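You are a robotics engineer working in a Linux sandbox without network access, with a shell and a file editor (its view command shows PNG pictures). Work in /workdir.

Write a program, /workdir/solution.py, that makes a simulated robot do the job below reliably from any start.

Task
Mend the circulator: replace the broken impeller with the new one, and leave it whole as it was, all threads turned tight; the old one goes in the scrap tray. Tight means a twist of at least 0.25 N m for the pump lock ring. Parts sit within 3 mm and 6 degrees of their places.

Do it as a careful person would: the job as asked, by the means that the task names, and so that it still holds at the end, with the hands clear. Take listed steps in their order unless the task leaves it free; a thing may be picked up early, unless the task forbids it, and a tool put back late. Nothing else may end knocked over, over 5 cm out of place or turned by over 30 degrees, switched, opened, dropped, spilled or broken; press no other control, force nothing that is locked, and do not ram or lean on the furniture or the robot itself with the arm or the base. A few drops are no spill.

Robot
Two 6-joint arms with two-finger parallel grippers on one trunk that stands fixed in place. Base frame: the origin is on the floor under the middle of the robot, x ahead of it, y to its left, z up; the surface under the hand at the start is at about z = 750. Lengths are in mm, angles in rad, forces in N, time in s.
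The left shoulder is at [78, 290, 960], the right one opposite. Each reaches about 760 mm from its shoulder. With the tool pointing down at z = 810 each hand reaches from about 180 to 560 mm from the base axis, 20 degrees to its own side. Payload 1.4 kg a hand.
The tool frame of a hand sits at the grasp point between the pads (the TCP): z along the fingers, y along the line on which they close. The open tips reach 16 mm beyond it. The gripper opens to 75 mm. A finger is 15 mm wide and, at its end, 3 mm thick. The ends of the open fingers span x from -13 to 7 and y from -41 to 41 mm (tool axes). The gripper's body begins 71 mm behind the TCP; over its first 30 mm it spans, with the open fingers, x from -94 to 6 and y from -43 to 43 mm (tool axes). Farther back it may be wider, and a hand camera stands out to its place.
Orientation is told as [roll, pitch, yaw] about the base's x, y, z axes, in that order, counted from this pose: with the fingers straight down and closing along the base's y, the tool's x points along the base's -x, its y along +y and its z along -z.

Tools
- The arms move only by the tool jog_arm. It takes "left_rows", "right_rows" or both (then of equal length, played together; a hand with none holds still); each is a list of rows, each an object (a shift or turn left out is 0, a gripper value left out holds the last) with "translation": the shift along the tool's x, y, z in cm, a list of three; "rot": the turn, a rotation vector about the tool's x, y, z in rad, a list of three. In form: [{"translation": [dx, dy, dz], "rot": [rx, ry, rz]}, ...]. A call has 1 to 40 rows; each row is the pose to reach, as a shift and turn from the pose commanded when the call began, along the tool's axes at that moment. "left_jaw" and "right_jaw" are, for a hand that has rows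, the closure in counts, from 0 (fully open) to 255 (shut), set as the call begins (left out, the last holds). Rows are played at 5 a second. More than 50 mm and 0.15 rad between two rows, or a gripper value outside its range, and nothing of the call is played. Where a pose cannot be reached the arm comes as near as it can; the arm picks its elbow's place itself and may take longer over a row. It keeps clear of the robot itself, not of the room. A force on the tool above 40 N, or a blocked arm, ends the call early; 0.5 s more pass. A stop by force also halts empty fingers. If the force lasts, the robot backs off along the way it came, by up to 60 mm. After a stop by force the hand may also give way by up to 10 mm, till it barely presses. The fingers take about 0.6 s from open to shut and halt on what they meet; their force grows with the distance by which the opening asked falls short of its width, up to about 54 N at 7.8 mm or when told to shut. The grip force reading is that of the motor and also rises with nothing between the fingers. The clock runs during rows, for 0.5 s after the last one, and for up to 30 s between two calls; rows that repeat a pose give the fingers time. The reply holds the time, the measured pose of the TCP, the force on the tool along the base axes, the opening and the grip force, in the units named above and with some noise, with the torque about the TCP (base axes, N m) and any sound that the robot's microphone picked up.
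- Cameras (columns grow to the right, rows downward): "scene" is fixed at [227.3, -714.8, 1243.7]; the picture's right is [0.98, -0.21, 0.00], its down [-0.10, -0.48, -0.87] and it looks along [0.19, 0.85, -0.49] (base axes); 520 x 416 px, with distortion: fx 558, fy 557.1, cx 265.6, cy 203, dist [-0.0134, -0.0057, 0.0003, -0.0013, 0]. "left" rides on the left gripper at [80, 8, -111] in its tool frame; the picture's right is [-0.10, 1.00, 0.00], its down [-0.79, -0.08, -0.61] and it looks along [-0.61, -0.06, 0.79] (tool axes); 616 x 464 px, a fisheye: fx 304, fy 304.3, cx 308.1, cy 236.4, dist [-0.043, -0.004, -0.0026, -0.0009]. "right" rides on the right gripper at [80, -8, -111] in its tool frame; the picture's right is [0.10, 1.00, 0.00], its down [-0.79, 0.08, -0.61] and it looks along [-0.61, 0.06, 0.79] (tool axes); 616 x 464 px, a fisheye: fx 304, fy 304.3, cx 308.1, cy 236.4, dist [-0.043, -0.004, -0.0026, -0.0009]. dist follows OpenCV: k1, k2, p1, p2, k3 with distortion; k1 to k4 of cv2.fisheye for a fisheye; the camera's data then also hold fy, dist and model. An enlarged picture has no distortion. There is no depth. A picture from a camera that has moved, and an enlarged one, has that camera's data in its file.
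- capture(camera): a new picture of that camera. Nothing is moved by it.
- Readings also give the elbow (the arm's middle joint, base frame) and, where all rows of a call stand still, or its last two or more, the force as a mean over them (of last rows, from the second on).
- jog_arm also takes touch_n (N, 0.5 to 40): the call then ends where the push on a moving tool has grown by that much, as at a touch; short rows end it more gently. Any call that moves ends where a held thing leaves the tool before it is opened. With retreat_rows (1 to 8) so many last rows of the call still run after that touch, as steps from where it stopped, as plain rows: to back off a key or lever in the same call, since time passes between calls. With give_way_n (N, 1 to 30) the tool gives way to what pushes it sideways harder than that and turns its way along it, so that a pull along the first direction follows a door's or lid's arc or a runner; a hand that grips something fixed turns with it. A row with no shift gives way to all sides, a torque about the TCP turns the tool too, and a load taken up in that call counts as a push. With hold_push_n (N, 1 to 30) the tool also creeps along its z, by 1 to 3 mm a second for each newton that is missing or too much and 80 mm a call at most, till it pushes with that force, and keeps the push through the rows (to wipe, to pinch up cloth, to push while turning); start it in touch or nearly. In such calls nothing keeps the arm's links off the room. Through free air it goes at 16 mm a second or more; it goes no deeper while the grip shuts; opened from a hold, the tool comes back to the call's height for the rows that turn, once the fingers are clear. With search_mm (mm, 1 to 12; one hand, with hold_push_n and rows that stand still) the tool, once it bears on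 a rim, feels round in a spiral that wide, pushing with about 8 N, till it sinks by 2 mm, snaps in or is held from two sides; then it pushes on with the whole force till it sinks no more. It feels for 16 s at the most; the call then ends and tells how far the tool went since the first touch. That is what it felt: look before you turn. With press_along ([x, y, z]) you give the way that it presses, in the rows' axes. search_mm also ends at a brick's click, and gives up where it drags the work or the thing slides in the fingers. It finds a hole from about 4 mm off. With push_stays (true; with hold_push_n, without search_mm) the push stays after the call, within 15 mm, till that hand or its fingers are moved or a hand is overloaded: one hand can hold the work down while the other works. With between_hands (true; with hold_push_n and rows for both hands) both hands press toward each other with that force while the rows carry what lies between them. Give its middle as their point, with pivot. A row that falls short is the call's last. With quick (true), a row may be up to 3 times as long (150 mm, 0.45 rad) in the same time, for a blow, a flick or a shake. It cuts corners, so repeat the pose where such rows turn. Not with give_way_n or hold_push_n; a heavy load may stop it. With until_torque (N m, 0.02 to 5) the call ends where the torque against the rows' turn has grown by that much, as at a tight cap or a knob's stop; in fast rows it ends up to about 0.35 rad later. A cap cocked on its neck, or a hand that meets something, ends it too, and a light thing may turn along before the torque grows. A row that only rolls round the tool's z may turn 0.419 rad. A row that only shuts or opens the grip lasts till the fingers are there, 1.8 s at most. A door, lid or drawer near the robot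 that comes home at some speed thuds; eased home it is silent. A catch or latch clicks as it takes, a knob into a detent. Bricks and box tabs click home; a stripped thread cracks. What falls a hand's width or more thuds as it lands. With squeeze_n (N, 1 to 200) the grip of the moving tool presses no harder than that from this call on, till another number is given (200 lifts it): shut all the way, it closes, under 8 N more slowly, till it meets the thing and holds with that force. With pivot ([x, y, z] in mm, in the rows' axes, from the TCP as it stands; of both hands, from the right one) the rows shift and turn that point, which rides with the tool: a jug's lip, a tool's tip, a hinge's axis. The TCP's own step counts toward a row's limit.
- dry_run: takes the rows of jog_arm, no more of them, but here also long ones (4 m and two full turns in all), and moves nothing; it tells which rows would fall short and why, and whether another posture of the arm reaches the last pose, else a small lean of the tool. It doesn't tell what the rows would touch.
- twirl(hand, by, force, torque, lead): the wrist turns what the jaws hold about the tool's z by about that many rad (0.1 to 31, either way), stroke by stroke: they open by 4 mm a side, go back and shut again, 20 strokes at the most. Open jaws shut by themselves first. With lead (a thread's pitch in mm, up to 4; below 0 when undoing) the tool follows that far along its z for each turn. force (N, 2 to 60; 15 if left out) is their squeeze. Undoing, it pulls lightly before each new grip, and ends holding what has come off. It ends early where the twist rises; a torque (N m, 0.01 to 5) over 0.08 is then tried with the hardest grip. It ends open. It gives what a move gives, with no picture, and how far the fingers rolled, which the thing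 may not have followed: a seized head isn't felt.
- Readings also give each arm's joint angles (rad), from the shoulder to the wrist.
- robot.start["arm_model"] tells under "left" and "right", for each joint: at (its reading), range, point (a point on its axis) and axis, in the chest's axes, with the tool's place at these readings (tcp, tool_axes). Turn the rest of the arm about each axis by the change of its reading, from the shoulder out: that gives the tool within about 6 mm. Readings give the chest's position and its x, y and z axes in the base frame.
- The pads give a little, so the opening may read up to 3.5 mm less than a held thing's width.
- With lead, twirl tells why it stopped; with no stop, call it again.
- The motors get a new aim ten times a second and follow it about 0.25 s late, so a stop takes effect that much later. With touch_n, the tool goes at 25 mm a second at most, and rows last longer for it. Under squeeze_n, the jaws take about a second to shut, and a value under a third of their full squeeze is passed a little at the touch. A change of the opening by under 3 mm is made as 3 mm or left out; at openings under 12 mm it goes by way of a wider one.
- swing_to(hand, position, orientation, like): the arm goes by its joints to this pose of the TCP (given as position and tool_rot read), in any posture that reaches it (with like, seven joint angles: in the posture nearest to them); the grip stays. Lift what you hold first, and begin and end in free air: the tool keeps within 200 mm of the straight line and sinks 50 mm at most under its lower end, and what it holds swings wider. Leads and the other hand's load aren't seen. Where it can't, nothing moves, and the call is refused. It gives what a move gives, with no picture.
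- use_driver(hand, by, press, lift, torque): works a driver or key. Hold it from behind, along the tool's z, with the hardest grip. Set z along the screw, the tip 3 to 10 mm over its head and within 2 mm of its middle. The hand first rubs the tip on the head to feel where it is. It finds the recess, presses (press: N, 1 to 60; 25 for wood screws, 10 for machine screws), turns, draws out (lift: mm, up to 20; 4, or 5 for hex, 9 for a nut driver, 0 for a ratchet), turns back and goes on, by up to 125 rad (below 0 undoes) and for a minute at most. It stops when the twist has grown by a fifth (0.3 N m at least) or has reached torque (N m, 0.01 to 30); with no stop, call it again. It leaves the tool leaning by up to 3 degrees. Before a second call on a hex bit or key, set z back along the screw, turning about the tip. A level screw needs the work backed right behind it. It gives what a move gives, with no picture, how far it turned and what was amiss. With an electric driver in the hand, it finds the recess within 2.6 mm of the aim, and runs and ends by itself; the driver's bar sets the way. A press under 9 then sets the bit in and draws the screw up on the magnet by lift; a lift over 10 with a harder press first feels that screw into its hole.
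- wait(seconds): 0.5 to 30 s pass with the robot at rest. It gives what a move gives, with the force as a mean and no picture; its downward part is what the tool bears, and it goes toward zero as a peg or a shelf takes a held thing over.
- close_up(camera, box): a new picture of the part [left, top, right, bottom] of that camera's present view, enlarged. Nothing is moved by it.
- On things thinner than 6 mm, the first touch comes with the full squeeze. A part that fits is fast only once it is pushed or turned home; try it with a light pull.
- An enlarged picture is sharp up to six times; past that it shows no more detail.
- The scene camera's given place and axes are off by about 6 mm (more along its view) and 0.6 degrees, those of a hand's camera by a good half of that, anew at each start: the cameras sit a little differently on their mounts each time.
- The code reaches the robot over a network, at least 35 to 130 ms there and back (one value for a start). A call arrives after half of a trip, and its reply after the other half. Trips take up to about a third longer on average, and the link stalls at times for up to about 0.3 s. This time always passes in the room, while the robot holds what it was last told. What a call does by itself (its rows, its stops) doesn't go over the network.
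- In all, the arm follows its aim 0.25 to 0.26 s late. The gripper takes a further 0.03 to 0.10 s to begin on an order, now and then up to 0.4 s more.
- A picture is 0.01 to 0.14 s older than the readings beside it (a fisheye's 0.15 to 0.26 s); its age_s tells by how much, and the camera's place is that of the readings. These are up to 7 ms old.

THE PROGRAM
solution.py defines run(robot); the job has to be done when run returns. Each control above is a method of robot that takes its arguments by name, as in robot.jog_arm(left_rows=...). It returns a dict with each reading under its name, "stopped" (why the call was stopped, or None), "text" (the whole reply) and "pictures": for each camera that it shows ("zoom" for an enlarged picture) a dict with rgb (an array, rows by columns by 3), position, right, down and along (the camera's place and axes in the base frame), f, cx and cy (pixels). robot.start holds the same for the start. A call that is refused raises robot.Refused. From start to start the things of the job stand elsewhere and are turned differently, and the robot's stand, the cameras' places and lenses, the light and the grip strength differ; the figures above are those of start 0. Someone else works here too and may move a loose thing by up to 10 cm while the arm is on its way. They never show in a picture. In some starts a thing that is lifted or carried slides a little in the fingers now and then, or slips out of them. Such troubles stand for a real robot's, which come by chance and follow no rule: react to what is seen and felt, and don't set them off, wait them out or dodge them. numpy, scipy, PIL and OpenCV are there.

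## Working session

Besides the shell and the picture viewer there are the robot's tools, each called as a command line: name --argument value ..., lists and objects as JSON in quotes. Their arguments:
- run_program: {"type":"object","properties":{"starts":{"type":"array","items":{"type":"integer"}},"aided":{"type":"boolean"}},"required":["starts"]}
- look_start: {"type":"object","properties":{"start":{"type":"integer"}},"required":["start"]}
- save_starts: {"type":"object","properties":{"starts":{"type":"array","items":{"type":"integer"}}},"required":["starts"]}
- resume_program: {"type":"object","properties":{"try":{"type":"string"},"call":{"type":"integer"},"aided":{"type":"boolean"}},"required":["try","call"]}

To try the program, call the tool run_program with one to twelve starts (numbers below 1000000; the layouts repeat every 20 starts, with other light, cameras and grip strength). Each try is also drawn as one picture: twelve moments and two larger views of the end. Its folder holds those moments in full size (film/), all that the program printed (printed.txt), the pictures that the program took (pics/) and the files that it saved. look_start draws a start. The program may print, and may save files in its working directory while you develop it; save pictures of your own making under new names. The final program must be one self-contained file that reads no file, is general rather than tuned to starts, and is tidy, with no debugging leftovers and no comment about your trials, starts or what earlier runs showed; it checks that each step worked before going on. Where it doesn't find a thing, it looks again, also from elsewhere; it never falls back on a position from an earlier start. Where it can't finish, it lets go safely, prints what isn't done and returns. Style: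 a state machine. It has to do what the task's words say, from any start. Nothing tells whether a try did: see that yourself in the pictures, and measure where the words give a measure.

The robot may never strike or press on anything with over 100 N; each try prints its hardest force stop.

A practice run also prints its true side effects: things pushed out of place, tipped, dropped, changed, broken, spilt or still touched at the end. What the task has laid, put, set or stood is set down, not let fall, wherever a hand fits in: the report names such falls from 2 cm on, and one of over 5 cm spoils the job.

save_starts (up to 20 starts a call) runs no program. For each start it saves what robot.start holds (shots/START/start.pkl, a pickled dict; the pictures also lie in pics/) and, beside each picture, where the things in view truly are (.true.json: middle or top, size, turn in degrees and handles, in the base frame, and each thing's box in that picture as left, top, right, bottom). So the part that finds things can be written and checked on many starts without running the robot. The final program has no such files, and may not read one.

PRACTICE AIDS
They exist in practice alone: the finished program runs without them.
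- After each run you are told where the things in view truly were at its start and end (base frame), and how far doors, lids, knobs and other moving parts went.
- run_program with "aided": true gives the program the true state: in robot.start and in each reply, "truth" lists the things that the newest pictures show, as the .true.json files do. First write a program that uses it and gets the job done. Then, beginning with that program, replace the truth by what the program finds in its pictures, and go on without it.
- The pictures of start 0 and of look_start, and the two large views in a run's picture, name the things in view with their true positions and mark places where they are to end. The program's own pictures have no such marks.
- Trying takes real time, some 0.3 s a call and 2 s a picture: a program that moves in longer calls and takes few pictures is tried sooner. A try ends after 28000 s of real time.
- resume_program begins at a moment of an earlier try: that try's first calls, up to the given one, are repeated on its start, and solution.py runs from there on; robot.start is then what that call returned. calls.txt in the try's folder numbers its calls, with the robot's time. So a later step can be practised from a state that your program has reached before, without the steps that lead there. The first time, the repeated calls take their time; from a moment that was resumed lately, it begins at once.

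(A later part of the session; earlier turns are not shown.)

```bash
cd /workdir; cat dev/p7*.py dev/p8*.py
```

```text
# ---------------------------------------------------------------- how to hold and where to put

LEANS = (0.1, 0.2, 0.3, 0.4, 0.5)
YAWS = np.linspace(-1.3, 1.3, 27)
HULL = np.array([(x, y, -71) for x in (-94, -45, 6) for y in (-43, 0, 43)]
                + [(x, y, -90) for x in (55, 105) for y in (-25, 25)])
EASY = 0.3
AMPLE = 45


def tool_for(place, yaw, grasp):
    """The tool's pose at which a part with this pose in the tool's frame stands at a place."""
    axes = aligning(tool_axes(yaw) @ grasp[:3, 2], UP) @ tool_axes(yaw)
    return place @ frame(-axes @ grasp[:3, 3], axes)


class Planner:
    """Chooses hands, postures and parking places."""

    def __init__(self, bench, hands):
        self.bench, self.hands = bench, hands

    def aloft(self, pose):
        """The pose raised to where the hand and its load pass over everything."""
        return raised(pose, max(0, self.bench.top() + 50 - pose[2, 3]))

    def ease(self, hand, place, grasp, yaws=YAWS):
        """For each yaw, the margin to the joints' stops (rad), the pump and the resting hand (dm)."""
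        margins = []
        for yaw in yaws:
            pose = tool_for(place, yaw, grasp)
            hull = apply(pose, HULL) - self.bench.pump.pose[:3, 3]
            to_pump = np.maximum(norm(hull[:, :2]) - 70, hull[:, 2] - 110).min()
            to_hand = min(norm((pose - other.rest)[:2, 3]) for other in self.hands if other is not hand) - 150
            margins.append(min(hand.leeway(pose), hand.leeway(self.aloft(pose)), to_pump / 100, to_hand / 100, EASY))
        return np.array(margins)

    def yaw(self, hand, place, grasp):
        return YAWS[np.argmax(self.ease(hand, place, grasp) - 0.1 * np.abs(YAWS))]

    def sweep(self, hand, place, grasp):
        """The ends of the widest turn that the hand can make about a place."""
        margins = self.ease(hand, place, grasp)
        free = margins >= min(0.15, margins.max() - 0.05)
        runs = np.cumsum(~free)
        turn = YAWS[free & (runs == np.bincount(runs[free]).argmax())]
        return turn[0], turn[-1]

    def grip(self, part, places, preferred):
        """The hand and the lean that suit all the places best."""
        def merit(option):
            hand, lean = option
            grasp = part.grasp(lean)
            margin = min(self.ease(hand, place, grasp).max() for place in places)
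            turn = np.ptp(self.sweep(hand, self.bench.seat(part), grasp)) if part is self.bench.ring else 0
            return margin + 0.1 * turn - 0.2 * abs(lean - 0.2) + 0.04 * (hand is preferred)

        return max(((hand, lean) for hand in self.hands for lean in LEANS), key=merit)

    def parking(self, hand):
        """A bare place on the near side of the table for what the hand holds, or None."""
        part, options = hand.held, []
        room, points = self.bench.room(part)[::3, ::3], GRID[::3, ::3] + TABLE * UP
        away = points - self.bench.pump.pose[:3, 3]
        merits = np.minimum(room, 65) / 100 - norm(away) / 1500 - 0.4 * (room < AMPLE)
        usable = (room >= part.size[0] / 2 + 8) & (away[..., 0] < 40)
        for merit, point in zip(merits[usable], points[usable]):
            margin = self.ease(hand, frame(point), hand.grasp, YAWS[1::3]).max()
            if margin > 0.08:
                options.append((2 * margin + merit, frame(point)))
        return max(options, key=first, default=(0, None))[1]
# ---------------------------------------------------------------- the job

LOOKOUTS = ((300, 140, 1000, 0, 0.35), (260, 240, 960, 0.3, 0.3), (330, 50, 960, -0.3, 0.3), (210, 120, 960, 0, 0.1))
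LOOSE_GRIP = 20
TIGHT = 0.55
State = Enum('State', 'SURVEY CHOOSE SEARCH UNSCREW TAKE PARK SCRAP FIT SCREW_DOWN TIGHTEN INSPECT RECOVER DONE')
PATIENCE = {State.CHOOSE: 60, State.SURVEY: 3}


class Job:
    """A state machine. Each state's method does one step, checks it and returns the next state."""

    def __init__(self, robot):
        self.robot, self.bench = robot, Bench()
        self.hands = [Hand(robot, 'left'), Hand(robot, 'right')]
        self.planner = Planner(self.bench, self.hands)
        self.hand, self.part, self.lean = self.hands[0], None, LEANS[1]
        self.surveyed = False

    def run(self, state=State.SURVEY):
        visits = Counter()
        while state is not State.DONE:
            dev_state(self, state)  # dev
            visits[state] += 1
            if visits[state] > PATIENCE.get(state, 16):
                return self.give_up()
            try:
                state = getattr(self, state.name.lower())()
            except (Trouble, self.robot.Refused) as trouble:
                print(f'{state.name}: {trouble}')
                dev('TROUBLE', trouble)  # dev
                state = State.RECOVER
        print('The circulator has its new impeller and is tight; the old one is in the scrap tray.')

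    # ---- states

    def survey(self):
        bench = self.bench
        bench.pump.pose = None
        for hand in self.hands:
            hand.forget()
        views = {hand: self.sight_pump(hand) for hand in reversed(self.hands)}
        bench.register(views)
        if any(norm(hand.offset) > 25 or norm(rotvec(hand.twist)) > 0.16 for hand in self.hands):
            raise Trouble('the hands do not see the pump in the same place')
        for hand, view in views.items():
            for thing in (bench.tray, bench.new):
                if thing.pose is None:
                    bench.spot(hand, view, thing)
            bench.map_table(hand, hand.lens)
            bench.map_table(hand, view)
        self.surveyed = True
        return State.CHOOSE

    def choose(self):
        bench, held = self.bench, self.hand.held
        if bench.lost():
            return State.SEARCH
        if held:
            return State.SCRAP if held is bench.old else State.FIT if held is bench.wanted() else State.PARK
        if not bench.in_order():
            self.part = bench.fitted[-1]
            return State.UNSCREW if self.part is bench.ring else State.TAKE
        self.part = bench.wanted() if bench.scrapped() else bench.old
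        if self.part:
            return State.TAKE
        return State.INSPECT if bench.tight else State.SCREW_DOWN

    def search(self):
        bench, thing = self.bench, self.bench.lost()[0]
        if isinstance(thing, Part) and not self.hand.held and self.fallen_back(thing):
            return State.CHOOSE
        for hand in [self.hand] + [hand for hand in self.hands if hand is not self.hand and not self.hand.held]:
            self.employ(hand)
            for view in self.lookouts():
                bench.find(hand, view, bench.pump)
                if bench.spot(hand, view, thing):
                    return State.CHOOSE
        raise Trouble(f'the {thing.name} is not to be found')

    def unscrew(self):
        bench, ring = self.bench, self.bench.ring
        bench.tight = False
        self.visit(ring, [bench.seat(ring)])
        low, high = self.planner.sweep(self.hand, bench.seat(ring), ring.grasp(self.lean))
        self.come_down(ring, low)
        for _ in range(int(30 / (high - low))):
            height = bench.astray(ring)[1]
            self.grip(ring, LOOSE_GRIP if height > 0.7 else ring.squeeze)
            self.turn(high - low)
            if height + (high - low) * PITCH > THREAD + 0.3 and self.lift():
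                return State.CHOOSE
            self.swing_back(low)
        raise Trouble('the lock ring does not come off')

    def take(self):
        bench, part = self.bench, self.part
        yaw = self.visit(part, [part.pose, bench.tray.pose if part is bench.old else bench.seat(part)])
        self.come_down(part, yaw)
        self.grip(part)
        if not self.lift():
            self.release()
            raise Trouble(f'the {part.name} is stuck')
        return State.CHOOSE

    def park(self):
        bench, hand = self.bench, self.hand
        for lookout in LOOKOUTS:
            place = self.planner.parking(hand)
            if place is None:
                self.travel(hand.posture(*lookout))
                bench.map_table(hand, hand.picture())
                continue
            yaw, room = self.planner.yaw(hand, place, hand.grasp), bench.room_at(hand.held, place)
            self.travel(tool_for(place, yaw, hand.grasp))
            bench.map_table(hand, hand.picture())
            if bench.room_at(hand.held, place) >= min(room - CELL, AMPLE):
                self.set_down(place, yaw)
                return State.CHOOSE
        raise Trouble(f'no place is free for the {hand.held.name}')

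    def scrap(self):
        bench, hand = self.bench, self.hand
        yaw = self.planner.yaw(hand, bench.tray_floor(), hand.grasp)

        def aim():
            return tool_for(bench.tray_floor(), yaw, hand.grasp)

        self.hover(bench.tray, aim)
        self.descend(bench.tray, aim, (45,))
        self.set_down(bench.tray_floor(), yaw)
        return State.CHOOSE

    def fit(self):
        bench, hand, part = self.bench, self.hand, self.hand.held
        if part is bench.ring:
            low, yaw = self.planner.sweep(hand, bench.seat(part), hand.grasp)
        else:
            yaw = self.planner.yaw(hand, bench.seat(part), hand.grasp)
        rest = THREAD if part is bench.ring else 0

        def aim(height=part.entry - part.seat):
            return tool_for(bench.seat(part, height), yaw, hand.grasp)

        self.hover(part, aim)
        self.descend(part, aim, (18, 9))
        self.line_up(part, aim)
        for attempt in range(6):
            self.lower(aim(rest))
            self.look(part)
            aside, above, _ = bench.astray(part)
            if above < rest + 2.5:
                break
            if above < part.entry - part.seat - 3:
                self.move(aim(above))
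            elif aside > 0.7 and attempt < 2 or aside > 2.5:
                self.move(raised(hand.pose, 8))
                self.line_up(part, aim)
            else:
                hand.feel_in()
                hand.relax()
        else:
            raise Trouble(f'the {part.name} does not go home')
        if part is bench.ring:
            self.turn(low - yaw, sink=6, until_torque=0.3)
        bench.fitted.append(part)
        self.release()
        self.withdraw(part)
        return State.CHOOSE

    def screw_down(self):
        bench, ring = self.bench, self.bench.ring
        self.visit(ring, [bench.seat(ring)])
        low, high = self.planner.sweep(self.hand, bench.seat(ring), ring.grasp(self.lean))
        self.come_down(ring, high)
        for _ in range(int(30 / (high - low))):
            near_seat = bench.astray(ring)[1] < (high - low) * PITCH + 0.6
            self.grip(ring, LOOSE_GRIP)
            if self.turn(low - high, 0.07 if near_seat else 0.14, 3, until_torque=0.3):
                self.swing_back((low + high) / 2)
                return State.TIGHTEN
            self.swing_back(high)
        raise Trouble('the lock ring does not screw down')

    def tighten(self):
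        bench, hand, ring = self.bench, self.hand, self.bench.ring
        if bench.astray(ring)[1] > 1.2:
            print('The lock ring binds above its seat.')
            return State.UNSCREW
        self.grip(ring)
        twists = [0.0]
        while twists[-1] < TIGHT and len(twists) < 20 and sum(twist > 0.35 for twist in twists) < 5:
            self.turn(-0.04, 0.02)
            twists.append(hand.sense('torque')[2])
        bench.tight = twists[-1] > 0.4
        dev('twists', twists)  # dev
        self.release()
        self.withdraw(ring)
        return State.CHOOSE

    def inspect(self):
        bench = self.bench
        self.look(bench.ring)
        bench.tight = abs(bench.astray(bench.ring)[1]) < 1.2
        self.visit(bench.old, [bench.old.pose])
        self.look(bench.tray)
        if not (bench.in_order() and bench.tight and bench.scrapped()):
            return State.CHOOSE
        self.retire()
        return State.DONE

    def recover(self):
        if not self.surveyed:
            return State.SURVEY
        self.back_off()
        if not any(self.bench.find(self.hand, view, self.bench.pump) for view in self.lookouts()):
            raise Trouble('the pump is not to be found')
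        return State.CHOOSE

    def give_up(self):
        """Empties the hand, in a free place or else on what lies under it, and sends it to rest."""
        for step in (self.back_off, self.park, self.unload, self.retire):
            try:
                if self.hand.held or step in (self.back_off, self.retire):
                    step()
            except (Trouble, self.robot.Refused) as trouble:
                print(f'GIVE_UP: {trouble}')
        print(f'Not finished: {self.bench.undone()}.')

    # ---- finding

    def lookouts(self):
        """The hand's whole views from one lookout after the other."""
        for lookout in LOOKOUTS:
            self.travel(self.hand.posture(*lookout))
            yield self.hand.picture()

    def sight_pump(self, hand):
        """Brings the hand to a lookout from which it sees the pump, and returns that view."""
        self.employ(hand)
        for view in self.lookouts():
            if not hand.calibrated:
                hand.calibrate(view)
            if hand.calibrated and self.bench.spot(hand, view, self.bench.pump):
                return view
        raise Trouble(f'the {hand.side} camera does not show the pump and the fingers')

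    def fallen_back(self, part):
        """Looks for a lost part on the pump; tells whether it was found."""
        bench = self.bench
        if any(other.seat == part.seat for other in bench.fitted):
            return False
        part.pose = bench.seat(part, 6)
        bench.fitted.append(part)
        try:
            self.visit(part, [part.pose])
        except Trouble:
            bench.lose(part)
        return part.pose is not None

    def look(self, thing):
        """Takes a close look at a thing, and at the pump if that is near it."""
        bench, hand = self.bench, self.hand
        if hand.held:
            hand.held.pose = hand.pose @ hand.grasp
        things = [bench.pump, thing] if norm((thing.pose - bench.pump.pose)[:2, 3]) < 90 else [thing]
        things = [each for each in things if each is not hand.held]
        view = hand.picture(np.vstack([each.corners() for each in things]))
        missed = [each for each in things if not bench.track(hand, view, each)]
        if missed:
            view = hand.picture()
            missed = [each for each in missed if not bench.find(hand, view, each)]
        if thing is hand.held:
            thing.pose = hand.pose @ hand.grasp
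            bench.track(hand, hand.picture(thing.corners()), thing)
        dev('look', thing.name, 'from pump', (thing.pose - bench.pump.pose)[:3, 3], 'tilt', np.degrees(thing.pose[:2, 2]), 'in tool', (inverse(hand.pose) @ thing.pose)[:3, 3], 'error', hand.offset, np.degrees(rotvec(hand.twist))); dev_show()  # dev
        if missed:
            bench.lose(missed[0])
            raise Trouble(f'the {missed[0].name} is not where it was')

    # ---- moving

    def employ(self, hand):
        if hand is not self.hand:
            self.retire()
            self.hand = hand

    def retire(self):
        self.travel(self.hand.rest)

    def back_off(self):
        """Lets go of what has slipped or sits on the pump, and rises."""
        hand, part = self.hand, self.hand.held
        hand.relax()
        if part and not hand.holds():
            self.release()
            self.bench.lose(part)
        elif part in self.bench.fitted:
            self.release()
        hand.move(self.planner.aloft(hand.pose), stride=10)

    def move(self, *targets, **options):
        if self.hand.move(*targets, **options):
            raise Trouble(f'the {self.hand.side} hand was stopped: {self.hand.reply["stopped"]}')
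        self.check_load()
        if norm((targets[-1] - self.hand.pose)[:3, 3]) > 25:
            raise Trouble(f'the {self.hand.side} hand falls short')

    def travel(self, target):
        """Rises and crosses the table, to end above the target."""
        self.move(self.planner.aloft(self.hand.pose), self.planner.aloft(target))

    def hover(self, thing, aim):
        """Goes above aim(), until a look at the thing bears that place out."""
        for _ in range(3):
            self.travel(aim())
            self.look(thing)
            if norm((aim() - self.hand.pose)[:2, 3]) < 15:
                return
        raise Trouble(f'the hand does not get above the {thing.name}')

    def visit(self, part, places):
        """Brings the hand that suits these places above the part and returns its yaw."""
        hand, self.lean = self.planner.grip(part, places, self.hand)
        self.employ(hand)
        yaw = self.planner.yaw(hand, part.pose, part.grasp(self.lean))
        dev('plan', hand.side, self.lean, yaw)  # dev
        if abs(hand.gap - part.opening) > 3:
            hand.set_gap(part.opening)
        self.hover(part, lambda: self.hold(part, yaw))
        return yaw

    def hold(self, part, yaw):
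        return tool_for(part.pose, yaw, part.grasp(self.lean))

    def descend(self, part, aim, heights):
        """Sinks to these heights over aim(), with a look at the part from each."""
        for height in heights:
            self.move(raised(aim(), height + 4), stride=15)
            self.move(raised(aim(), height))
            self.look(part)
            if norm((aim() - self.hand.pose)[:2, 3]) > 12:
                raise Trouble(f'the {part.name} has moved')

    def come_down(self, part, yaw):
        """Brings the open fingers around the part."""
        self.travel(self.hold(part, yaw))
        self.descend(part, lambda: self.hold(part, yaw), (34, 16))
        self.straddle(self.hold(part, yaw))

    def straddle(self, target):
        for height in (8, 3.5, 0.5):
            self.move(raised(target, height))
        self.hand.settle(target, 2.2)

    def line_up(self, part, aim):
        """Brings the held part to just above aim(), true to within a part of a millimetre."""
        for height in np.linspace(6, 2, 5):
            self.move(raised(aim(), height))
            if height < 5 and norm((aim() - self.hand.pose)[:2, 3]) < 0.6:
                self.look(part)
                if norm((aim() - self.hand.pose)[:2, 3]) < 0.8:
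                    break

    def lower(self, target):
        """Sinks straight down until the load bears, at the target's height or near it."""
        hand = self.hand
        for _ in range(4):
            before = hand.pose
            hand.move(raised(before, min(target[2, 3] - before[2, 3], 0) - 10), stride=3, touch_n=4)
            self.check_load()
            if before[2, 3] - hand.pose[2, 3] < 1.5:
                break

    def set_down(self, place, yaw):
        hand, part = self.hand, self.hand.held
        self.move(raised(tool_for(place, yaw, hand.grasp), 20), stride=15)
        self.lower(tool_for(place, yaw, hand.grasp))
        if (hand.pose @ hand.grasp)[2, 3] > place[2, 3] + 12:
            raise Trouble(f'something lies under the {part.name}')
        self.release()
        self.withdraw(part)

    def unload(self):
        self.lower(frame(TABLE * UP))
        self.release()

    def withdraw(self, part):
        self.move(raised(self.hand.pose, 30), self.planner.aloft(raised(self.hand.pose, 30)), stride=12)
        self.look(part)

    # ---- holding

    def grip(self, part, squeeze=None):
        hand = self.hand
        hand.set_gap(0, squeeze or part.squeeze)
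        hand.held, hand.grasp = part, part.grasp(self.lean)
        if not hand.holds():
            self.release()
            raise Trouble(f'the fingers have missed the {part.name}')

    def check_load(self):
        if self.hand.held and not self.hand.holds():
            raise Trouble(f'the {self.hand.held.name} has slipped')

    def release(self):
        hand, part = self.hand, self.hand.held
        part.pose = standing((hand.pose @ hand.grasp)[:3, 3])
        hand.set_gap(part.opening)
        hand.held = None

    def lift(self):
        """Draws the held part straight up; tells whether it has come."""
        bench, hand, part = self.bench, self.hand, self.hand.held
        if part in bench.fitted:
            start = hand.pose
            if hand.move(raised(start, 24), stride=3, touch_n=12) and hand.holds():
                hand.move(start)
                return False
            bench.fitted.remove(part)
        self.move(self.planner.aloft(raised(hand.pose, 10)), stride=12)
        return True

    def turn(self, angle, step=0.14, sink=0.0, **options):
        """Turns the hand about the pump's axis, following the thread; tells whether it was stopped."""
        start, count = raised(self.hand.pose, -sink), int(abs(angle) / step) + 1
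        return self.hand.play([raised(turned(start, rotation(part * UP), self.bench.pump.pose[:3, 3]), part * PITCH)
                               for part in angle * np.arange(1, count + 1) / count], **options)

    def swing_back(self, yaw):
        """Lets go of the ring and brings the open fingers around it at this yaw."""
        ring = self.bench.ring
        self.release()
        ring.pose = self.bench.seat(ring, self.bench.astray(ring)[1])
        self.move(raised(self.hand.pose, 26), raised(self.hold(ring, yaw), 24), stride=13)
        self.descend(ring, lambda: self.hold(ring, yaw), (14,))
        self.straddle(self.hold(ring, yaw))


def run(robot):
    Job(robot).run()
```

```bash
cd /workdir; cat dev/p0_dev.py dev/build.py dev/x_slip.py dev/lib.py dev/resume.py; cat /tmp/edit.py; cat /tmp/lg.sh; ls runs | tail -20
```

```text
import numpy as np, pickle
np.set_printoptions(precision=2, suppress=True, linewidth=200)
DEV = dict(calls=0, truth={}, fits=[], verbose=True, log=None)
def dev_print(*a):
    if DEV['log'] is None: DEV['log'] = open('log.txt', 'w')
    print(*a, file=DEV['log'], flush=True)
def dev(*a):
    dev_print('  ', *[round(float(x), 2) if isinstance(x, (float, np.floating)) else x for x in a])
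def dev_call(hand, target, options):
    DEV['calls'] += 1
    r = hand.reply
    extra = [l[:260] for l in r['text'].split('\n') if not l.startswith(('left_', 'right_', 'chest', 't:')) and 'joints allow' not in l and l.strip()]
    opts = {k: v for k, v in options.items() if not k.endswith('rows')}
    if DEV['verbose'] or extra:
        dev_print('      #%d t%.0f' % (DEV['calls'], r['t']), hand.side[0], len(options[hand.side + '_rows']), opts or '', 'at', hand.pose[:3, 3].round(1), 'miss', (hand.pose[:3, 3] - target[:3, 3]).round(1),
          np.degrees(rotvec(hand.pose[:3, :3] @ target[:3, :3].T)).round(1), 'F', hand.sense('wrist_force'), 'T', hand.sense('torque'), 'gap', hand.gap, 'lee %.2f' % hand.leeway(hand.pose), *extra)
def dev_truth(r):
    DEV['calls'] += 1
    for t in r.get('truth', []): DEV['truth'][t['name']] = t
def dev_show():
    if DEV['truth']: dev_print('      truth', [(n.split()[-2 if 'impeller' in n else -1], t['centre'], t['yaw'], t['tilt']) for n, t in DEV['truth'].items() if n.startswith(('pump', 'new', 'broken', 'circulator m', 'scrap t'))])
def dev_fit(view, thing, fit):
    DEV['n'] = DEV.get('n', 0) + 1
    if not hasattr(view, 'over'): view.over = view.rgb.astype(np.uint8).copy(); view.no = DEV['n']; view.k = 0
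    view.k += 1
    if fit is None or not hasattr(fit, 'debug'):
        dev('fit', DEV['n'], thing.name, 'none'); share = 0
    else:
        rows, now, normals, miss, matched, weight = fit.debug; share = fit.share
        for p, k in zip(now, matched): cv2.circle(view.over, tuple(int(round(x)) for x in p), 0 if view.fisheye else 1, (0, 255, 0) if k else (255, 0, 255), -1)
        dev('fit', DEV['n'], '(%03d)' % view.no, thing.name, fit.share, fit.count)
    cv2.putText(view.over, '%d %s %.2f' % (DEV['n'], thing.name, share), (3, 18 * view.k), 0, .55, (255, 0, 0), 2)
    if DEV.get('save', True): cv2.imwrite('fit_%03d.jpg' % view.no, view.over[..., ::-1])
def dev_snap(b, hands):
    return dict(tight=b.tight, calls=DEV['calls'], poses=[t.pose for t in b.things], fitted=[p.name for p in b.fitted],
        hands=[dict({k: v for k, v in vars(h).items() if k not in ('robot', 'lens', 'reply', 'held')}, held=h.held and h.held.name,
                    reply={k: v for k, v in h.reply.items() if k.startswith(h.side) or k == 't'}) for h in hands])
def dev_load(d, b, hands):
    named = {t.name: t for t in b.things}; b.tight = d['tight']; b.fitted = [named[n] for n in d['fitted']]
    for t, p in zip(b.things, d['poses']): t.pose = p
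    for h, e in zip(hands, d['hands']): vars(h).update(e); h.held = named.get(e['held'])
    return named
def dev_view(b, hand, view, thing, guesses):
    if DEV.get('save', True):
        with open('looks.pkl', 'ab') as f: pickle.dump(dict(dev_snap(b, [hand]), thing=thing.name, spot=len(guesses) > 3, truth=dict(DEV['truth'])), f)
def dev_state(job, state):
    dev_print('==', state.name, job.part and job.part.name, 'call', DEV['calls'], 't%.0f' % max(h.reply['t'] for h in job.hands))
    d = dict(dev_snap(job.bench, job.hands), state=state.name, part=job.part and job.part.name, hand=job.hand.side, lean=job.lean, bare=np.packbits(job.bench.bare))
    with open('states.pkl', 'ab') as f: pickle.dump(d, f)
import sys,glob,re
# usage: build.py [final] [extra files]
final='final' in sys.argv
files=sorted(glob.glob('/workdir/dev/p[1-9]_*.py'))
if not final: files=['/workdir/dev/p0_dev.py']+files+[a for a in sys.argv[1:] if a.endswith('.py')]
text='\n\n\n'.join(open(f).read().strip('\n') for f in files)+'\n'
if final: text=''.join(l for l in text.splitlines(True) if not l.rstrip().endswith('# dev'))
open('/workdir/solution.py','w').write(text)
compile(text,'solution.py','exec');print(len(text.splitlines()),'lines')
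def induce(plan):
    """plan: list of (state, part name prefix, nth long carrying call in that state, share of rows)"""
    plain, state_of = Hand.jog, dict(name=None, n=0)
    global dev_state
    old_state = dev_state
    def dev_state(job, state):
        state_of.update(name=state.name, n=0); old_state(job, state)
    def jog(self, poses, gap=None, **o):
        if self.held and gap is None and 'until_torque' not in o and norm((poses[-1] - self.pose)[:3, 3]) > 12 and not (state_of['name'] == 'UNSCREW' and poses[-1][2, 3] - self.pose[2, 3] < 12):
            state_of['n'] += 1
            for p in plan:
                if p[0] == state_of['name'] and self.held.name.startswith(p[1]) and p[2] == state_of['n']:
                    k = max(1, int(round(p[3] * len(poses))))
                    if plain(self, poses[:k] + poses[k - 1:k], None, **o): state_of['n'] -= 1; return True
                    plan.remove(p)
                    plain(self, [self.pose] * 2, min(75, self.gap + 9)); plain(self, [self.pose] * 3, 0)
                    self.reply = dict(self.reply, stopped='INDUCED SLIP %s' % (p,)); dev('SLIP', p)
                    return True
        return plain(self, poses, gap, **o)
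    Hand.jog = jog
PLANS = [
    [('UNSCREW', 'lock', 1, 1), ('TAKE', 'cover', 1, 1), ('TAKE', 'old', 1, 1), ('TAKE', 'new', 1, .3), ('FIT', 'lock', 1, .5)],
    [('TAKE', 'cover', 1, .4), ('TAKE', 'old', 1, .5), ('SCRAP', 'old', 1, .9), ('FIT', 'new', 2, 1), ('FIT', 'cover', 2, 1), ('FIT', 'lock', 2, 1)],
    [('UNSCREW', 'lock', 2, 1), ('PARK', 'lock', 1, .8), ('PARK', 'cover', 1, .8), ('TAKE', 'old', 2, 1), ('FIT', 'new', 1, .4)],
    [('TAKE', 'cover', 2, 1), ('SCRAP', 'old', 1, .45), ('TAKE', 'new', 1, 1), ('FIT', 'cover', 1, .4), ('FIT', 'lock', 1, 1)],
]
def run(robot):
    number = int([t for t in robot.start['truth'] if t['name'] == 'circulator motor'][0]['centre'][0])
    induce(list(PLANS[number % len(PLANS)]))
    Job(robot).run()
import sys,os,glob
_here='/workdir/dev/'
def parts(upto=9):
    return [f for f in sorted(glob.glob(_here+'p[0-9]_*.py')) if int(os.path.basename(f)[1])<=upto]
for _f in parts(int(os.environ.get('UPTO',9))): exec(compile(open(_f).read(),_f,'exec'))
exec(open(_here+'util.py').read())
# usage: resume.py run_dir call [STATE] [extra.py]
import sys,pickle,base64,subprocess,zlib
run,call=sys.argv[1],int(sys.argv[2])
recs=[]
with open(run+'/states.pkl','rb') as f:
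    while True:
        try: recs.append(pickle.load(f))
        except EOFError: break
d=[r for r in recs if r['calls']==call][-1]
rest=sys.argv[3:]
if rest and not rest[0].endswith('.py'): d['state']=rest.pop(0)
open('/tmp/x_resume.py','w').write('''BLOB=%r
def resumed(robot):
    import base64,zlib
    d=pickle.loads(zlib.decompress(base64.b64decode(BLOB)))
    job=Job.__new__(Job);job.robot,job.bench=robot,Bench();job.hands=[Hand.__new__(Hand),Hand.__new__(Hand)]
    job.planner=Planner(job.bench,job.hands);named=dev_load(d,job.bench,job.hands)
    for h in job.hands: h.robot=robot;h.reply=robot.capture(camera=h.side);h.lens=View(h.reply['pictures'][h.side])
    r=robot.wait(seconds=.5)
    for h in job.hands: h.reply=r
    DEV['calls']=d['calls']+3
    job.surveyed=True;job.hand=job.hands[d['hand']=='right'];job.part=named.get(d['part']);job.lean=d['lean']
    job.bench.bare=np.unpackbits(d['bare'])[:job.bench.bare.size].reshape(job.bench.bare.shape)>0
    return job,State[d['state']]
def run(robot):
    job,state=resumed(robot);job.run(state)
'''%base64.b64encode(zlib.compress(pickle.dumps(d))))
subprocess.run(['python3','/workdir/dev/build.py','/tmp/x_resume.py']+rest);print(d['state'],d['part'])
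def edit(f,*pairs):
    f='/workdir/dev/'+f;s=open(f).read()
    for a,b in pairs:
        assert s.count(a)==1,(s.count(a),a)
        s=s.replace(a,b)
    open(f,'w').write(s)
#!/bin/bash
# lg.sh run from to
sed -n "$2,$3p" /workdir/runs/$1/log.txt | python3 -c "
import sys,re,ast
for l in sys.stdin:
    l=l.rstrip()
    if l.strip().startswith('truth'):
        t=ast.literal_eval(l.strip()[6:]); l='      T '+' '.join('%s %s y%d t%d'%(n,[int(x) for x in c],y,ti) for n,c,y,ti in t if n in '${4:-motor new cover ring}'.split())
    l=re.sub(r'stopped in row (\d+) \(\w+ hand\): ',r'STOP\1 ',l).replace('the force on the tool changed by as much as was asked; the commanded pose now lies on the row\'s line, as far along as the tool got','touch')
    print(l[:260])
"
021_start39
021_start41
021_start46
022_start46
023_start35
023_start40
023_start42
023_start43
023_start44
023_start45
023_start47
023_start48
023_start49
023_start50
023_start53
023_start55
024_start60
024_start63
024_start64
024_start66
```

```bash
cd /workdir; python3 dev/build.py final; cp -r dev /tmp/dev_backup_3; cat dev/util.py; cat /tmp/counts.py; cat /tmp/t32.py; for s in 60 63 64 66; do echo "--- $s"; cat runs/024_start$s/printed.txt | cut -c1-200; done
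```

```text
1382 lines
import json,cv2,numpy as np,pickle,glob
def load(path):
    d=json.load(open(path[:-4]+'.json'))
    d={k:(np.array(v,float) if isinstance(v,list) else v) for k,v in d.items()}
    d['rgb']=cv2.imread(path)[...,::-1].copy()
    return d
def truths(i):
    T={}
    for cam in ['scene','left','right']:
        for t in json.load(open(f'/workdir/shots/{i}/pics/000_{cam}.true.json'))['things']: T[t['name']]=t
    return T
def start(i): return pickle.load(open(f'/workdir/shots/{i}/start.pkl','rb'))
def overlay(v,scale=2,crop=None,size=None,text=''):
    rows,now,normals,miss,matched,weight=v.debug
    im=cv2.resize(v.rgb.astype(np.uint8),None,fx=scale,fy=scale,interpolation=cv2.INTER_CUBIC)
    for p,k in zip(now,matched): cv2.circle(im,tuple(int(round(x)) for x in (p+.5)*scale-.5),1,(0,255,0) if k else (255,0,255),-1)
    if crop:
        c=((now.min(0)+now.max(0))/2*scale).astype(int);h=int(np.ptp(now,axis=0).max()*scale/2+crop)
        im=cv2.getRectSubPix(im,(2*h,2*h),(float(c[0]),float(c[1])))
    if size: im=cv2.resize(im,(size,size),interpolation=cv2.INTER_AREA)
    cv2.putText(im,text,(3,16),0,.55,(255,0,0),2)
    return im
def sheet(ims,cols,out='/tmp/m.png'):
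    ims=list(ims)
    while len(ims)%cols: ims.append(np.zeros_like(ims[0]))
    cv2.imwrite(out,np.vstack([np.hstack(ims[i:i+cols]) for i in range(0,len(ims),cols)])[...,::-1])
np.set_printoptions(precision=2,suppress=True,linewidth=200)
def records(path):
    out=[]
    with open(path,'rb') as f:
        while True:
            try: out.append(pickle.load(f))
            except EOFError: return out
def picture_of(run,call):
    calls=[int(l.split()[0]) for l in open(run+'/calls.txt') if l.split()[-1] in ('capture','close_up')]
    files=[f for f in sorted(glob.glob(run+'/pics/*.png'),key=lambda f:int(f.split('/')[-1].split('_')[0])) if '/000_' not in f]
    return files[calls.index(call)-len(calls)]
def replay(run,rec):
    b=Bench();h=Hand.__new__(Hand);named=dev_load(rec,b,[h])
    f=picture_of(run,rec['calls'])
    return b,h,View(load(f)),named[rec['thing']]
exec(open('/workdir/dev/lib.py').read())
import re,collections
S=collections.defaultdict(list)
for d in sorted(sum((glob.glob('/workdir/runs/'+a) for a in sys.argv[1:]),[])):
    fits=[re.match(r'\s+fit (\d+) (?:\(\d+\) )?(.*?) (none|(\S+) (\d+))$',l) for l in open(d+'/log.txt') if l.strip().startswith('fit ')]
    recs=records(d+'/looks.pkl'); assert len(fits)==len(recs)
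    for m,r in zip(fits,recs):
        if m[3]=='none': continue
        ctx='held' if r['hands'][0]['held']==r['thing'] else 'fitted' if r['thing'] in r['fitted'] else 'free'
        S[m[2],ctx].append((float(m[4]),int(m[5]),d[-11:],int(m[1])))
for k,v in sorted(S.items()):
    ok=[x for x in v if x[0]>0.6]
    print(k,len(v),len(ok),'share',np.percentile([x[0] for x in ok],[0,1,5,50]),'count',np.percentile([x[1] for x in ok],[0,1,5,50]), sorted(ok,key=lambda x:x[1])[:2], 'worst miss',max([x for x in v if x[0]<=0.6],default=None))
# spot every thing in every whole view of the given runs, with its pose forgotten
exec(open('/workdir/dev/lib.py').read())
import time,collections
DEV['save']=False; DEV['log']=open('/dev/null','w')
tot=collections.Counter()
for run in sorted(sum((glob.glob('/workdir/runs/'+a) for a in sys.argv[2:]),[])):
    out=[];done=set()
    caps=[int(l.split()[0]) for l in open(run+'/calls.txt') if l.split()[-1]=='capture']
    for rec in records(run+'/looks.pkl'):
        if rec['calls'] not in caps or rec['calls'] in done or not rec['spot']: continue
        if sys.argv[1]=='pump' and rec['thing']!='pump': continue
        done.add(rec['calls'])
        b,h,v,th=replay(run,rec)
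        keep=[];m=b.match
        def mm(*a): r=m(*a); keep.append(r); return r
        b.match=mm; t=time.time()
        ok=b.spot(h,v,th); tot[ok]+=1
        out.append('%s#%d %s'%(th.name[:5],rec['calls'],'%.2f/%d'%(keep[0].share,keep[0].count) if ok else 'NONE'))
    print(run[-11:],*out,'%.1fs'%(time.time()-t),flush=True)
print(tot)
--- 60
UNSCREW: the left hand was stopped: INDUCED SLIP ('UNSCREW', 'lock', 2, 1)
PARK: the right hand was stopped: INDUCED SLIP ('PARK', 'lock', 1, 0.8)
PARK: the right hand was stopped: INDUCED SLIP ('PARK', 'cover', 1, 0.8)
TAKE: the right hand was stopped: INDUCED SLIP ('TAKE', 'old', 2, 1)
FIT: the left hand was stopped: INDUCED SLIP ('FIT', 'new', 1, 0.4)
TAKE: the new impeller is not where it was
TAKE: the new impeller is not where it was
TAKE: the new impeller is not where it was
TAKE: the new impeller has slipped
SEARCH: the new impeller is not to be found
TAKE: the fingers have missed the new impeller
The circulator has its new impeller and is tight; the old one is in the scrap tray.
--- 63
TAKE: the right hand was stopped: INDUCED SLIP ('TAKE', 'cover', 2, 1)
SCRAP: the right hand was stopped: INDUCED SLIP ('SCRAP', 'old', 1, 0.45)
TAKE: the left hand was stopped: INDUCED SLIP ('TAKE', 'new', 1, 1)
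FIT: the left hand was stopped: INDUCED SLIP ('FIT', 'cover', 1, 0.4)
FIT: the right hand was stopped: INDUCED SLIP ('FIT', 'lock', 1, 1)
The circulator has its new impeller and is tight; the old one is in the scrap tray.
--- 64
TAKE: the cover is stuck
TAKE: the old impeller is stuck
SCRAP: the right hand was stopped: INDUCED SLIP ('SCRAP', 'old', 1, 0.9)
TAKE: the old impeller has moved
FIT: the left hand was stopped: INDUCED SLIP ('FIT', 'lock', 2, 1)
The circulator has its new impeller and is tight; the old one is in the scrap tray.
--- 66
UNSCREW: the lock ring has slipped
UNSCREW: the lock ring has slipped
UNSCREW: the lock ring has slipped
UNSCREW: the lock ring has slipped
UNSCREW: the lock ring has slipped
UNSCREW: the lock ring has slipped
UNSCREW: the lock ring has slipped
UNSCREW: the lock ring has slipped
UNSCREW: the lock ring has slipped
TAKE: the cover has slipped
TAKE: the old impeller has slipped
TAKE: the left hand was stopped: INDUCED SLIP ('TAKE', 'new', 1, 0.3)
TAKE: the fingers have missed the new impeller
TAKE: the new impeller has moved
FIT: the right hand was stopped: INDUCED SLIP ('FIT', 'lock', 1, 0.5)
SEARCH: the lock ring is not to be found
SEARCH: the lock ring is not to be found
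Not finished: the lock ring is not fitted, the lock ring is not tight.
```

```bash
cd /workdir; for s in 60 63 64 66; do echo "--- $s"; grep -nE "^==|TROUBLE|SLIP \(" runs/024_start$s/log.txt | grep -v INDUCED | cut -c1-150; done
```

```text
--- 60
1:== SURVEY None call 0 t0
16:== CHOOSE None call 6 t15
17:== UNSCREW lock ring call 6 t15
186:   SLIP ('UNSCREW', 'lock', 2, 1)
188:== RECOVER lock ring call 134 t239
193:== CHOOSE lock ring call 138 t244
194:== SEARCH lock ring call 138 t244
201:== CHOOSE lock ring call 140 t248
202:== UNSCREW lock ring call 140 t248
230:== CHOOSE lock ring call 157 t280
231:== PARK lock ring call 157 t280
235:   SLIP ('PARK', 'lock', 1, 0.8)
237:== RECOVER lock ring call 160 t291
242:== CHOOSE lock ring call 164 t296
243:== SEARCH lock ring call 164 t296
258:== CHOOSE lock ring call 169 t305
259:== TAKE cover call 169 t305
286:== CHOOSE cover call 185 t324
287:== PARK cover call 185 t324
291:   SLIP ('PARK', 'cover', 1, 0.8)
293:== RECOVER cover call 188 t332
298:== CHOOSE cover call 192 t336
299:== SEARCH cover call 192 t336
313:== CHOOSE cover call 197 t348
314:== TAKE old impeller call 197 t348
343:   SLIP ('TAKE', 'old', 2, 1)
345:== RECOVER old impeller call 215 t374
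350:== CHOOSE old impeller call 219 t379
351:== SEARCH old impeller call 219 t379
358:== CHOOSE old impeller call 221 t382
359:== TAKE old impeller call 221 t382
385:== CHOOSE old impeller call 236 t401
386:== SCRAP old impeller call 236 t401
404:== CHOOSE old impeller call 247 t415
405:== TAKE new impeller call 247 t415
429:== CHOOSE new impeller call 263 t440
430:== FIT new impeller call 263 t440
434:   SLIP ('FIT', 'new', 1, 0.4)
436:== RECOVER new impeller call 266 t444
441:== CHOOSE new impeller call 270 t449
442:== SEARCH new impeller call 270 t449
449:== CHOOSE new impeller call 272 t453
450:== TAKE new impeller call 272 t453
461:   TROUBLE the new impeller is not where it was
462:== RECOVER new impeller call 275 t456
466:== CHOOSE new impeller call 278 t464
467:== SEARCH new impeller call 278 t464
474:== CHOOSE new impeller call 280 t468
475:== TAKE new impeller call 280 t468
486:   TROUBLE the new impeller is not where it was
487:== RECOVER new impeller call 283 t471
491:== CHOOSE new impeller call 286 t480
492:== SEARCH new impeller call 286 t480
499:== CHOOSE new impeller call 288 t483
500:== TAKE new impeller call 288 t483
524:   TROUBLE the new impeller is not where it was
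525:== RECOVER new impeller call 298 t493
529:== CHOOSE new impeller call 301 t501
530:== SEARCH new impeller call 301 t501
538:== CHOOSE new impeller call 303 t505
539:== TAKE new impeller call 303 t505
569:   TROUBLE the new impeller has slipped
570:== RECOVER new impeller call 322 t530
579:== CHOOSE new impeller call 330 t541
580:== SEARCH new impeller call 330 t541
620:   TROUBLE the new impeller is not to be found
621:== RECOVER new impeller call 350 t592
625:== CHOOSE new impeller call 353 t603
626:== SEARCH new impeller call 353 t603
634:== CHOOSE new impeller call 355 t606
635:== TAKE new impeller call 355 t606
661:   TROUBLE the fingers have missed the new impeller
662:== RECOVER new impeller call 369 t626
666:== CHOOSE new impeller call 372 t631
667:== TAKE cover call 372 t631
690:== CHOOSE cover call 387 t652
691:== FIT cover call 387 t652
738:== CHOOSE cover call 416 t684
739:== TAKE lock ring call 416 t684
762:== CHOOSE lock ring call 431 t705
763:== FIT lock ring call 431 t705
818:== CHOOSE lock ring call 468 t751
819:== SCREW_DOWN None call 468 t751
961:== TIGHTEN None call 572 t929
975:== CHOOSE None call 581 t941
976:== INSPECT None call 581 t941
--- 63
1:== SURVEY None call 0 t0
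16:== CHOOSE None call 6 t16
17:== UNSCREW lock ring call 6 t16
140:== CHOOSE lock ring call 97 t192
141:== PARK lock ring call 97 t192
152:== CHOOSE lock ring call 107 t210
153:== TAKE cover call 107 t210
182:   SLIP ('TAKE', 'cover', 2, 1)
184:== RECOVER cover call 125 t234
189:== CHOOSE cover call 129 t240
190:== SEARCH cover call 129 t240
203:== CHOOSE cover call 133 t246
204:== TAKE cover call 133 t246
231:== CHOOSE cover call 149 t268
232:== PARK cover call 149 t268
245:== CHOOSE cover call 161 t289
246:== TAKE old impeller call 161 t289
273:== CHOOSE old impeller call 177 t311
274:== SCRAP old impeller call 177 t311
278:   SLIP ('SCRAP', 'old', 1, 0.45)
280:== RECOVER old impeller call 180 t315
285:== CHOOSE old impeller call 184 t320
286:== SEARCH old impeller call 184 t320
300:== CHOOSE old impeller call 188 t326
301:== TAKE old impeller call 188 t326
335:== CHOOSE old impeller call 205 t352
336:== SCRAP old impeller call 205 t352
358:== CHOOSE old impeller call 218 t369
359:== TAKE new impeller call 218 t369
385:   SLIP ('TAKE', 'new', 1, 1)
387:== RECOVER new impeller call 236 t397
392:== CHOOSE new impeller call 240 t402
393:== SEARCH new impeller call 240 t402
413:== CHOOSE new impeller call 247 t415
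414:== TAKE new impeller call 247 t415
436:== CHOOSE new impeller call 261 t433
437:== FIT new impeller call 261 t433
475:== CHOOSE new impeller call 285 t460
476:== TAKE cover call 285 t460
499:== CHOOSE cover call 300 t483
500:== FIT cover call 300 t483
504:   SLIP ('FIT', 'cover', 1, 0.4)
506:== RECOVER cover call 303 t488
511:== CHOOSE cover call 307 t492
512:== SEARCH cover call 307 t492
535:== CHOOSE cover call 318 t515
536:== TAKE cover call 318 t515
559:== CHOOSE cover call 332 t539
560:== FIT cover call 332 t539
599:== CHOOSE cover call 357 t568
600:== TAKE lock ring call 357 t568
624:== CHOOSE lock ring call 373 t597
625:== FIT lock ring call 373 t597
629:   SLIP ('FIT', 'lock', 1, 1)
631:== RECOVER lock ring call 376 t602
636:== CHOOSE lock ring call 380 t608
637:== SEARCH lock ring call 380 t608
650:== CHOOSE lock ring call 384 t615
651:== SCREW_DOWN None call 384 t615
780:== TIGHTEN None call 478 t786
794:== CHOOSE None call 487 t798
795:== INSPECT None call 487 t798
--- 64
1:== SURVEY None call 0 t0
16:== CHOOSE None call 6 t14
17:== UNSCREW lock ring call 6 t14
148:== CHOOSE lock ring call 102 t207
149:== PARK lock ring call 102 t207
159:== CHOOSE lock ring call 110 t223
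160:== TAKE cover call 110 t223
188:   SLIP ('TAKE', 'cover', 1, 0.4)
191:   TROUBLE the cover is stuck
192:== RECOVER cover call 129 t250
196:== CHOOSE cover call 132 t254
197:== TAKE cover call 132 t254
223:== CHOOSE cover call 147 t277
224:== PARK cover call 147 t277
234:== CHOOSE cover call 155 t292
235:== TAKE old impeller call 155 t292
264:   SLIP ('TAKE', 'old', 1, 0.5)
267:   TROUBLE the old impeller is stuck
268:== RECOVER old impeller call 175 t322
272:== CHOOSE old impeller call 178 t327
273:== TAKE old impeller call 178 t327
299:== CHOOSE old impeller call 193 t348
300:== SCRAP old impeller call 193 t348
304:   SLIP ('SCRAP', 'old', 1, 0.9)
306:== RECOVER old impeller call 196 t353
311:== CHOOSE old impeller call 200 t358
312:== SEARCH old impeller call 200 t358
319:== CHOOSE old impeller call 202 t361
320:== TAKE old impeller call 202 t361
338:   TROUBLE the old impeller has moved
339:== RECOVER old impeller call 209 t369
343:== CHOOSE old impeller call 212 t377
344:== TAKE new impeller call 212 t377
368:== CHOOSE new impeller call 228 t401
369:== FIT new impeller call 228 t401
422:== CHOOSE new impeller call 263 t443
423:== TAKE cover call 263 t443
446:== CHOOSE cover call 278 t466
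447:== FIT cover call 278 t466
486:== CHOOSE cover call 303 t494
487:== TAKE lock ring call 303 t494
510:== CHOOSE lock ring call 318 t518
511:== FIT lock ring call 318 t518
520:   SLIP ('FIT', 'lock', 2, 1)
522:== RECOVER lock ring call 324 t527
527:== CHOOSE lock ring call 328 t534
528:== SEARCH lock ring call 328 t534
535:== CHOOSE lock ring call 330 t537
536:== SCREW_DOWN None call 330 t537
665:== TIGHTEN None call 424 t717
678:== CHOOSE None call 432 t728
679:== INSPECT None call 432 t728
--- 66
1:== SURVEY None call 0 t0
16:== CHOOSE None call 6 t15
17:== UNSCREW lock ring call 6 t15
153:   SLIP ('UNSCREW', 'lock', 1, 1)
155:   TROUBLE the lock ring has slipped
156:== RECOVER lock ring call 108 t217
161:== CHOOSE lock ring call 112 t223
162:== SEARCH lock ring call 112 t223
169:== CHOOSE lock ring call 114 t226
170:== UNSCREW lock ring call 114 t226
197:   TROUBLE the lock ring has slipped
198:== RECOVER lock ring call 130 t252
203:== CHOOSE lock ring call 134 t258
204:== SEARCH lock ring call 134 t258
211:== CHOOSE lock ring call 136 t262
212:== UNSCREW lock ring call 136 t262
240:   TROUBLE the lock ring has slipped
241:== RECOVER lock ring call 153 t290
246:== CHOOSE lock ring call 157 t295
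247:== SEARCH lock ring call 157 t295
260:== CHOOSE lock ring call 161 t302
261:== UNSCREW lock ring call 161 t302
288:   TROUBLE the lock ring has slipped
289:== RECOVER lock ring call 177 t326
294:== CHOOSE lock ring call 181 t332
295:== SEARCH lock ring call 181 t332
308:== CHOOSE lock ring call 185 t338
309:== UNSCREW lock ring call 185 t338
336:   TROUBLE the lock ring has slipped
337:== RECOVER lock ring call 201 t364
342:== CHOOSE lock ring call 205 t370
343:== SEARCH lock ring call 205 t370
356:== CHOOSE lock ring call 209 t376
357:== UNSCREW lock ring call 209 t376
384:   TROUBLE the lock ring has slipped
385:== RECOVER lock ring call 225 t402
390:== CHOOSE lock ring call 229 t407
391:== SEARCH lock ring call 229 t407
405:== CHOOSE lock ring call 233 t414
406:== UNSCREW lock ring call 233 t414
433:   TROUBLE the lock ring has slipped
434:== RECOVER lock ring call 249 t439
441:== CHOOSE lock ring call 253 t444
442:== SEARCH lock ring call 253 t444
456:== CHOOSE lock ring call 257 t452
457:== UNSCREW lock ring call 257 t452
486:   TROUBLE the lock ring has slipped
487:== RECOVER lock ring call 275 t480
494:== CHOOSE lock ring call 279 t486
495:== SEARCH lock ring call 279 t486
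509:== CHOOSE lock ring call 283 t492
510:== UNSCREW lock ring call 283 t492
537:   TROUBLE the lock ring has slipped
538:== RECOVER lock ring call 299 t518
545:== CHOOSE lock ring call 303 t524
546:== SEARCH lock ring call 303 t524
560:== CHOOSE lock ring call 307 t531
561:== UNSCREW lock ring call 307 t531
589:== CHOOSE lock ring call 324 t558
590:== PARK lock ring call 324 t558
600:== CHOOSE lock ring call 332 t574
601:== TAKE cover call 332 t574
629:   SLIP ('TAKE', 'cover', 1, 1)
631:   TROUBLE the cover has slipped
632:== RECOVER cover call 350 t602
639:== CHOOSE cover call 354 t608
640:== SEARCH cover call 354 t608
654:== CHOOSE cover call 358 t615
655:== TAKE cover call 358 t615
681:== CHOOSE cover call 373 t636
682:== PARK cover call 373 t636
692:== CHOOSE cover call 381 t651
693:== TAKE old impeller call 381 t651
722:   SLIP ('TAKE', 'old', 1, 1)
724:   TROUBLE the old impeller has slipped
725:== RECOVER old impeller call 400 t678
732:== CHOOSE old impeller call 404 t683
733:== SEARCH old impeller call 404 t683
747:== CHOOSE old impeller call 408 t690
748:== TAKE old impeller call 408 t690
774:== CHOOSE old impeller call 423 t710
775:== SCRAP old impeller call 423 t710
798:== CHOOSE old impeller call 436 t728
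799:== TAKE new impeller call 436 t728
825:   SLIP ('TAKE', 'new', 1, 0.3)
827:== RECOVER new impeller call 454 t754
834:== CHOOSE new impeller call 458 t759
835:== SEARCH new impeller call 458 t759
842:== CHOOSE new impeller call 460 t763
843:== TAKE new impeller call 460 t763
868:   TROUBLE the fingers have missed the new impeller
869:== RECOVER new impeller call 474 t780
873:== CHOOSE new impeller call 477 t785
874:== TAKE new impeller call 477 t785
895:   TROUBLE the new impeller has moved
896:== RECOVER new impeller call 486 t796
900:== CHOOSE new impeller call 489 t802
901:== TAKE new impeller call 489 t802
932:== CHOOSE new impeller call 506 t829
933:== FIT new impeller call 506 t829
976:== CHOOSE new impeller call 535 t877
977:== TAKE cover call 535 t877
1001:== CHOOSE cover call 551 t904
1002:== FIT cover call 551 t904
1047:== CHOOSE cover call 578 t938
1048:== TAKE lock ring call 578 t938
1071:== CHOOSE lock ring call 593 t960
1072:== FIT lock ring call 593 t960
1076:   SLIP ('FIT', 'lock', 1, 0.5)
1078:== RECOVER lock ring call 596 t964
1085:== CHOOSE lock ring call 600 t970
1086:== SEARCH lock ring call 600 t970
1140:   TROUBLE the lock ring is not to be found
1141:== RECOVER lock ring call 621 t1023
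1145:== CHOOSE lock ring call 624 t1032
1146:== SEARCH lock ring call 624 t1032
1196:   TROUBLE the lock ring is not to be found
1197:== RECOVER lock ring call 645 t1086
```

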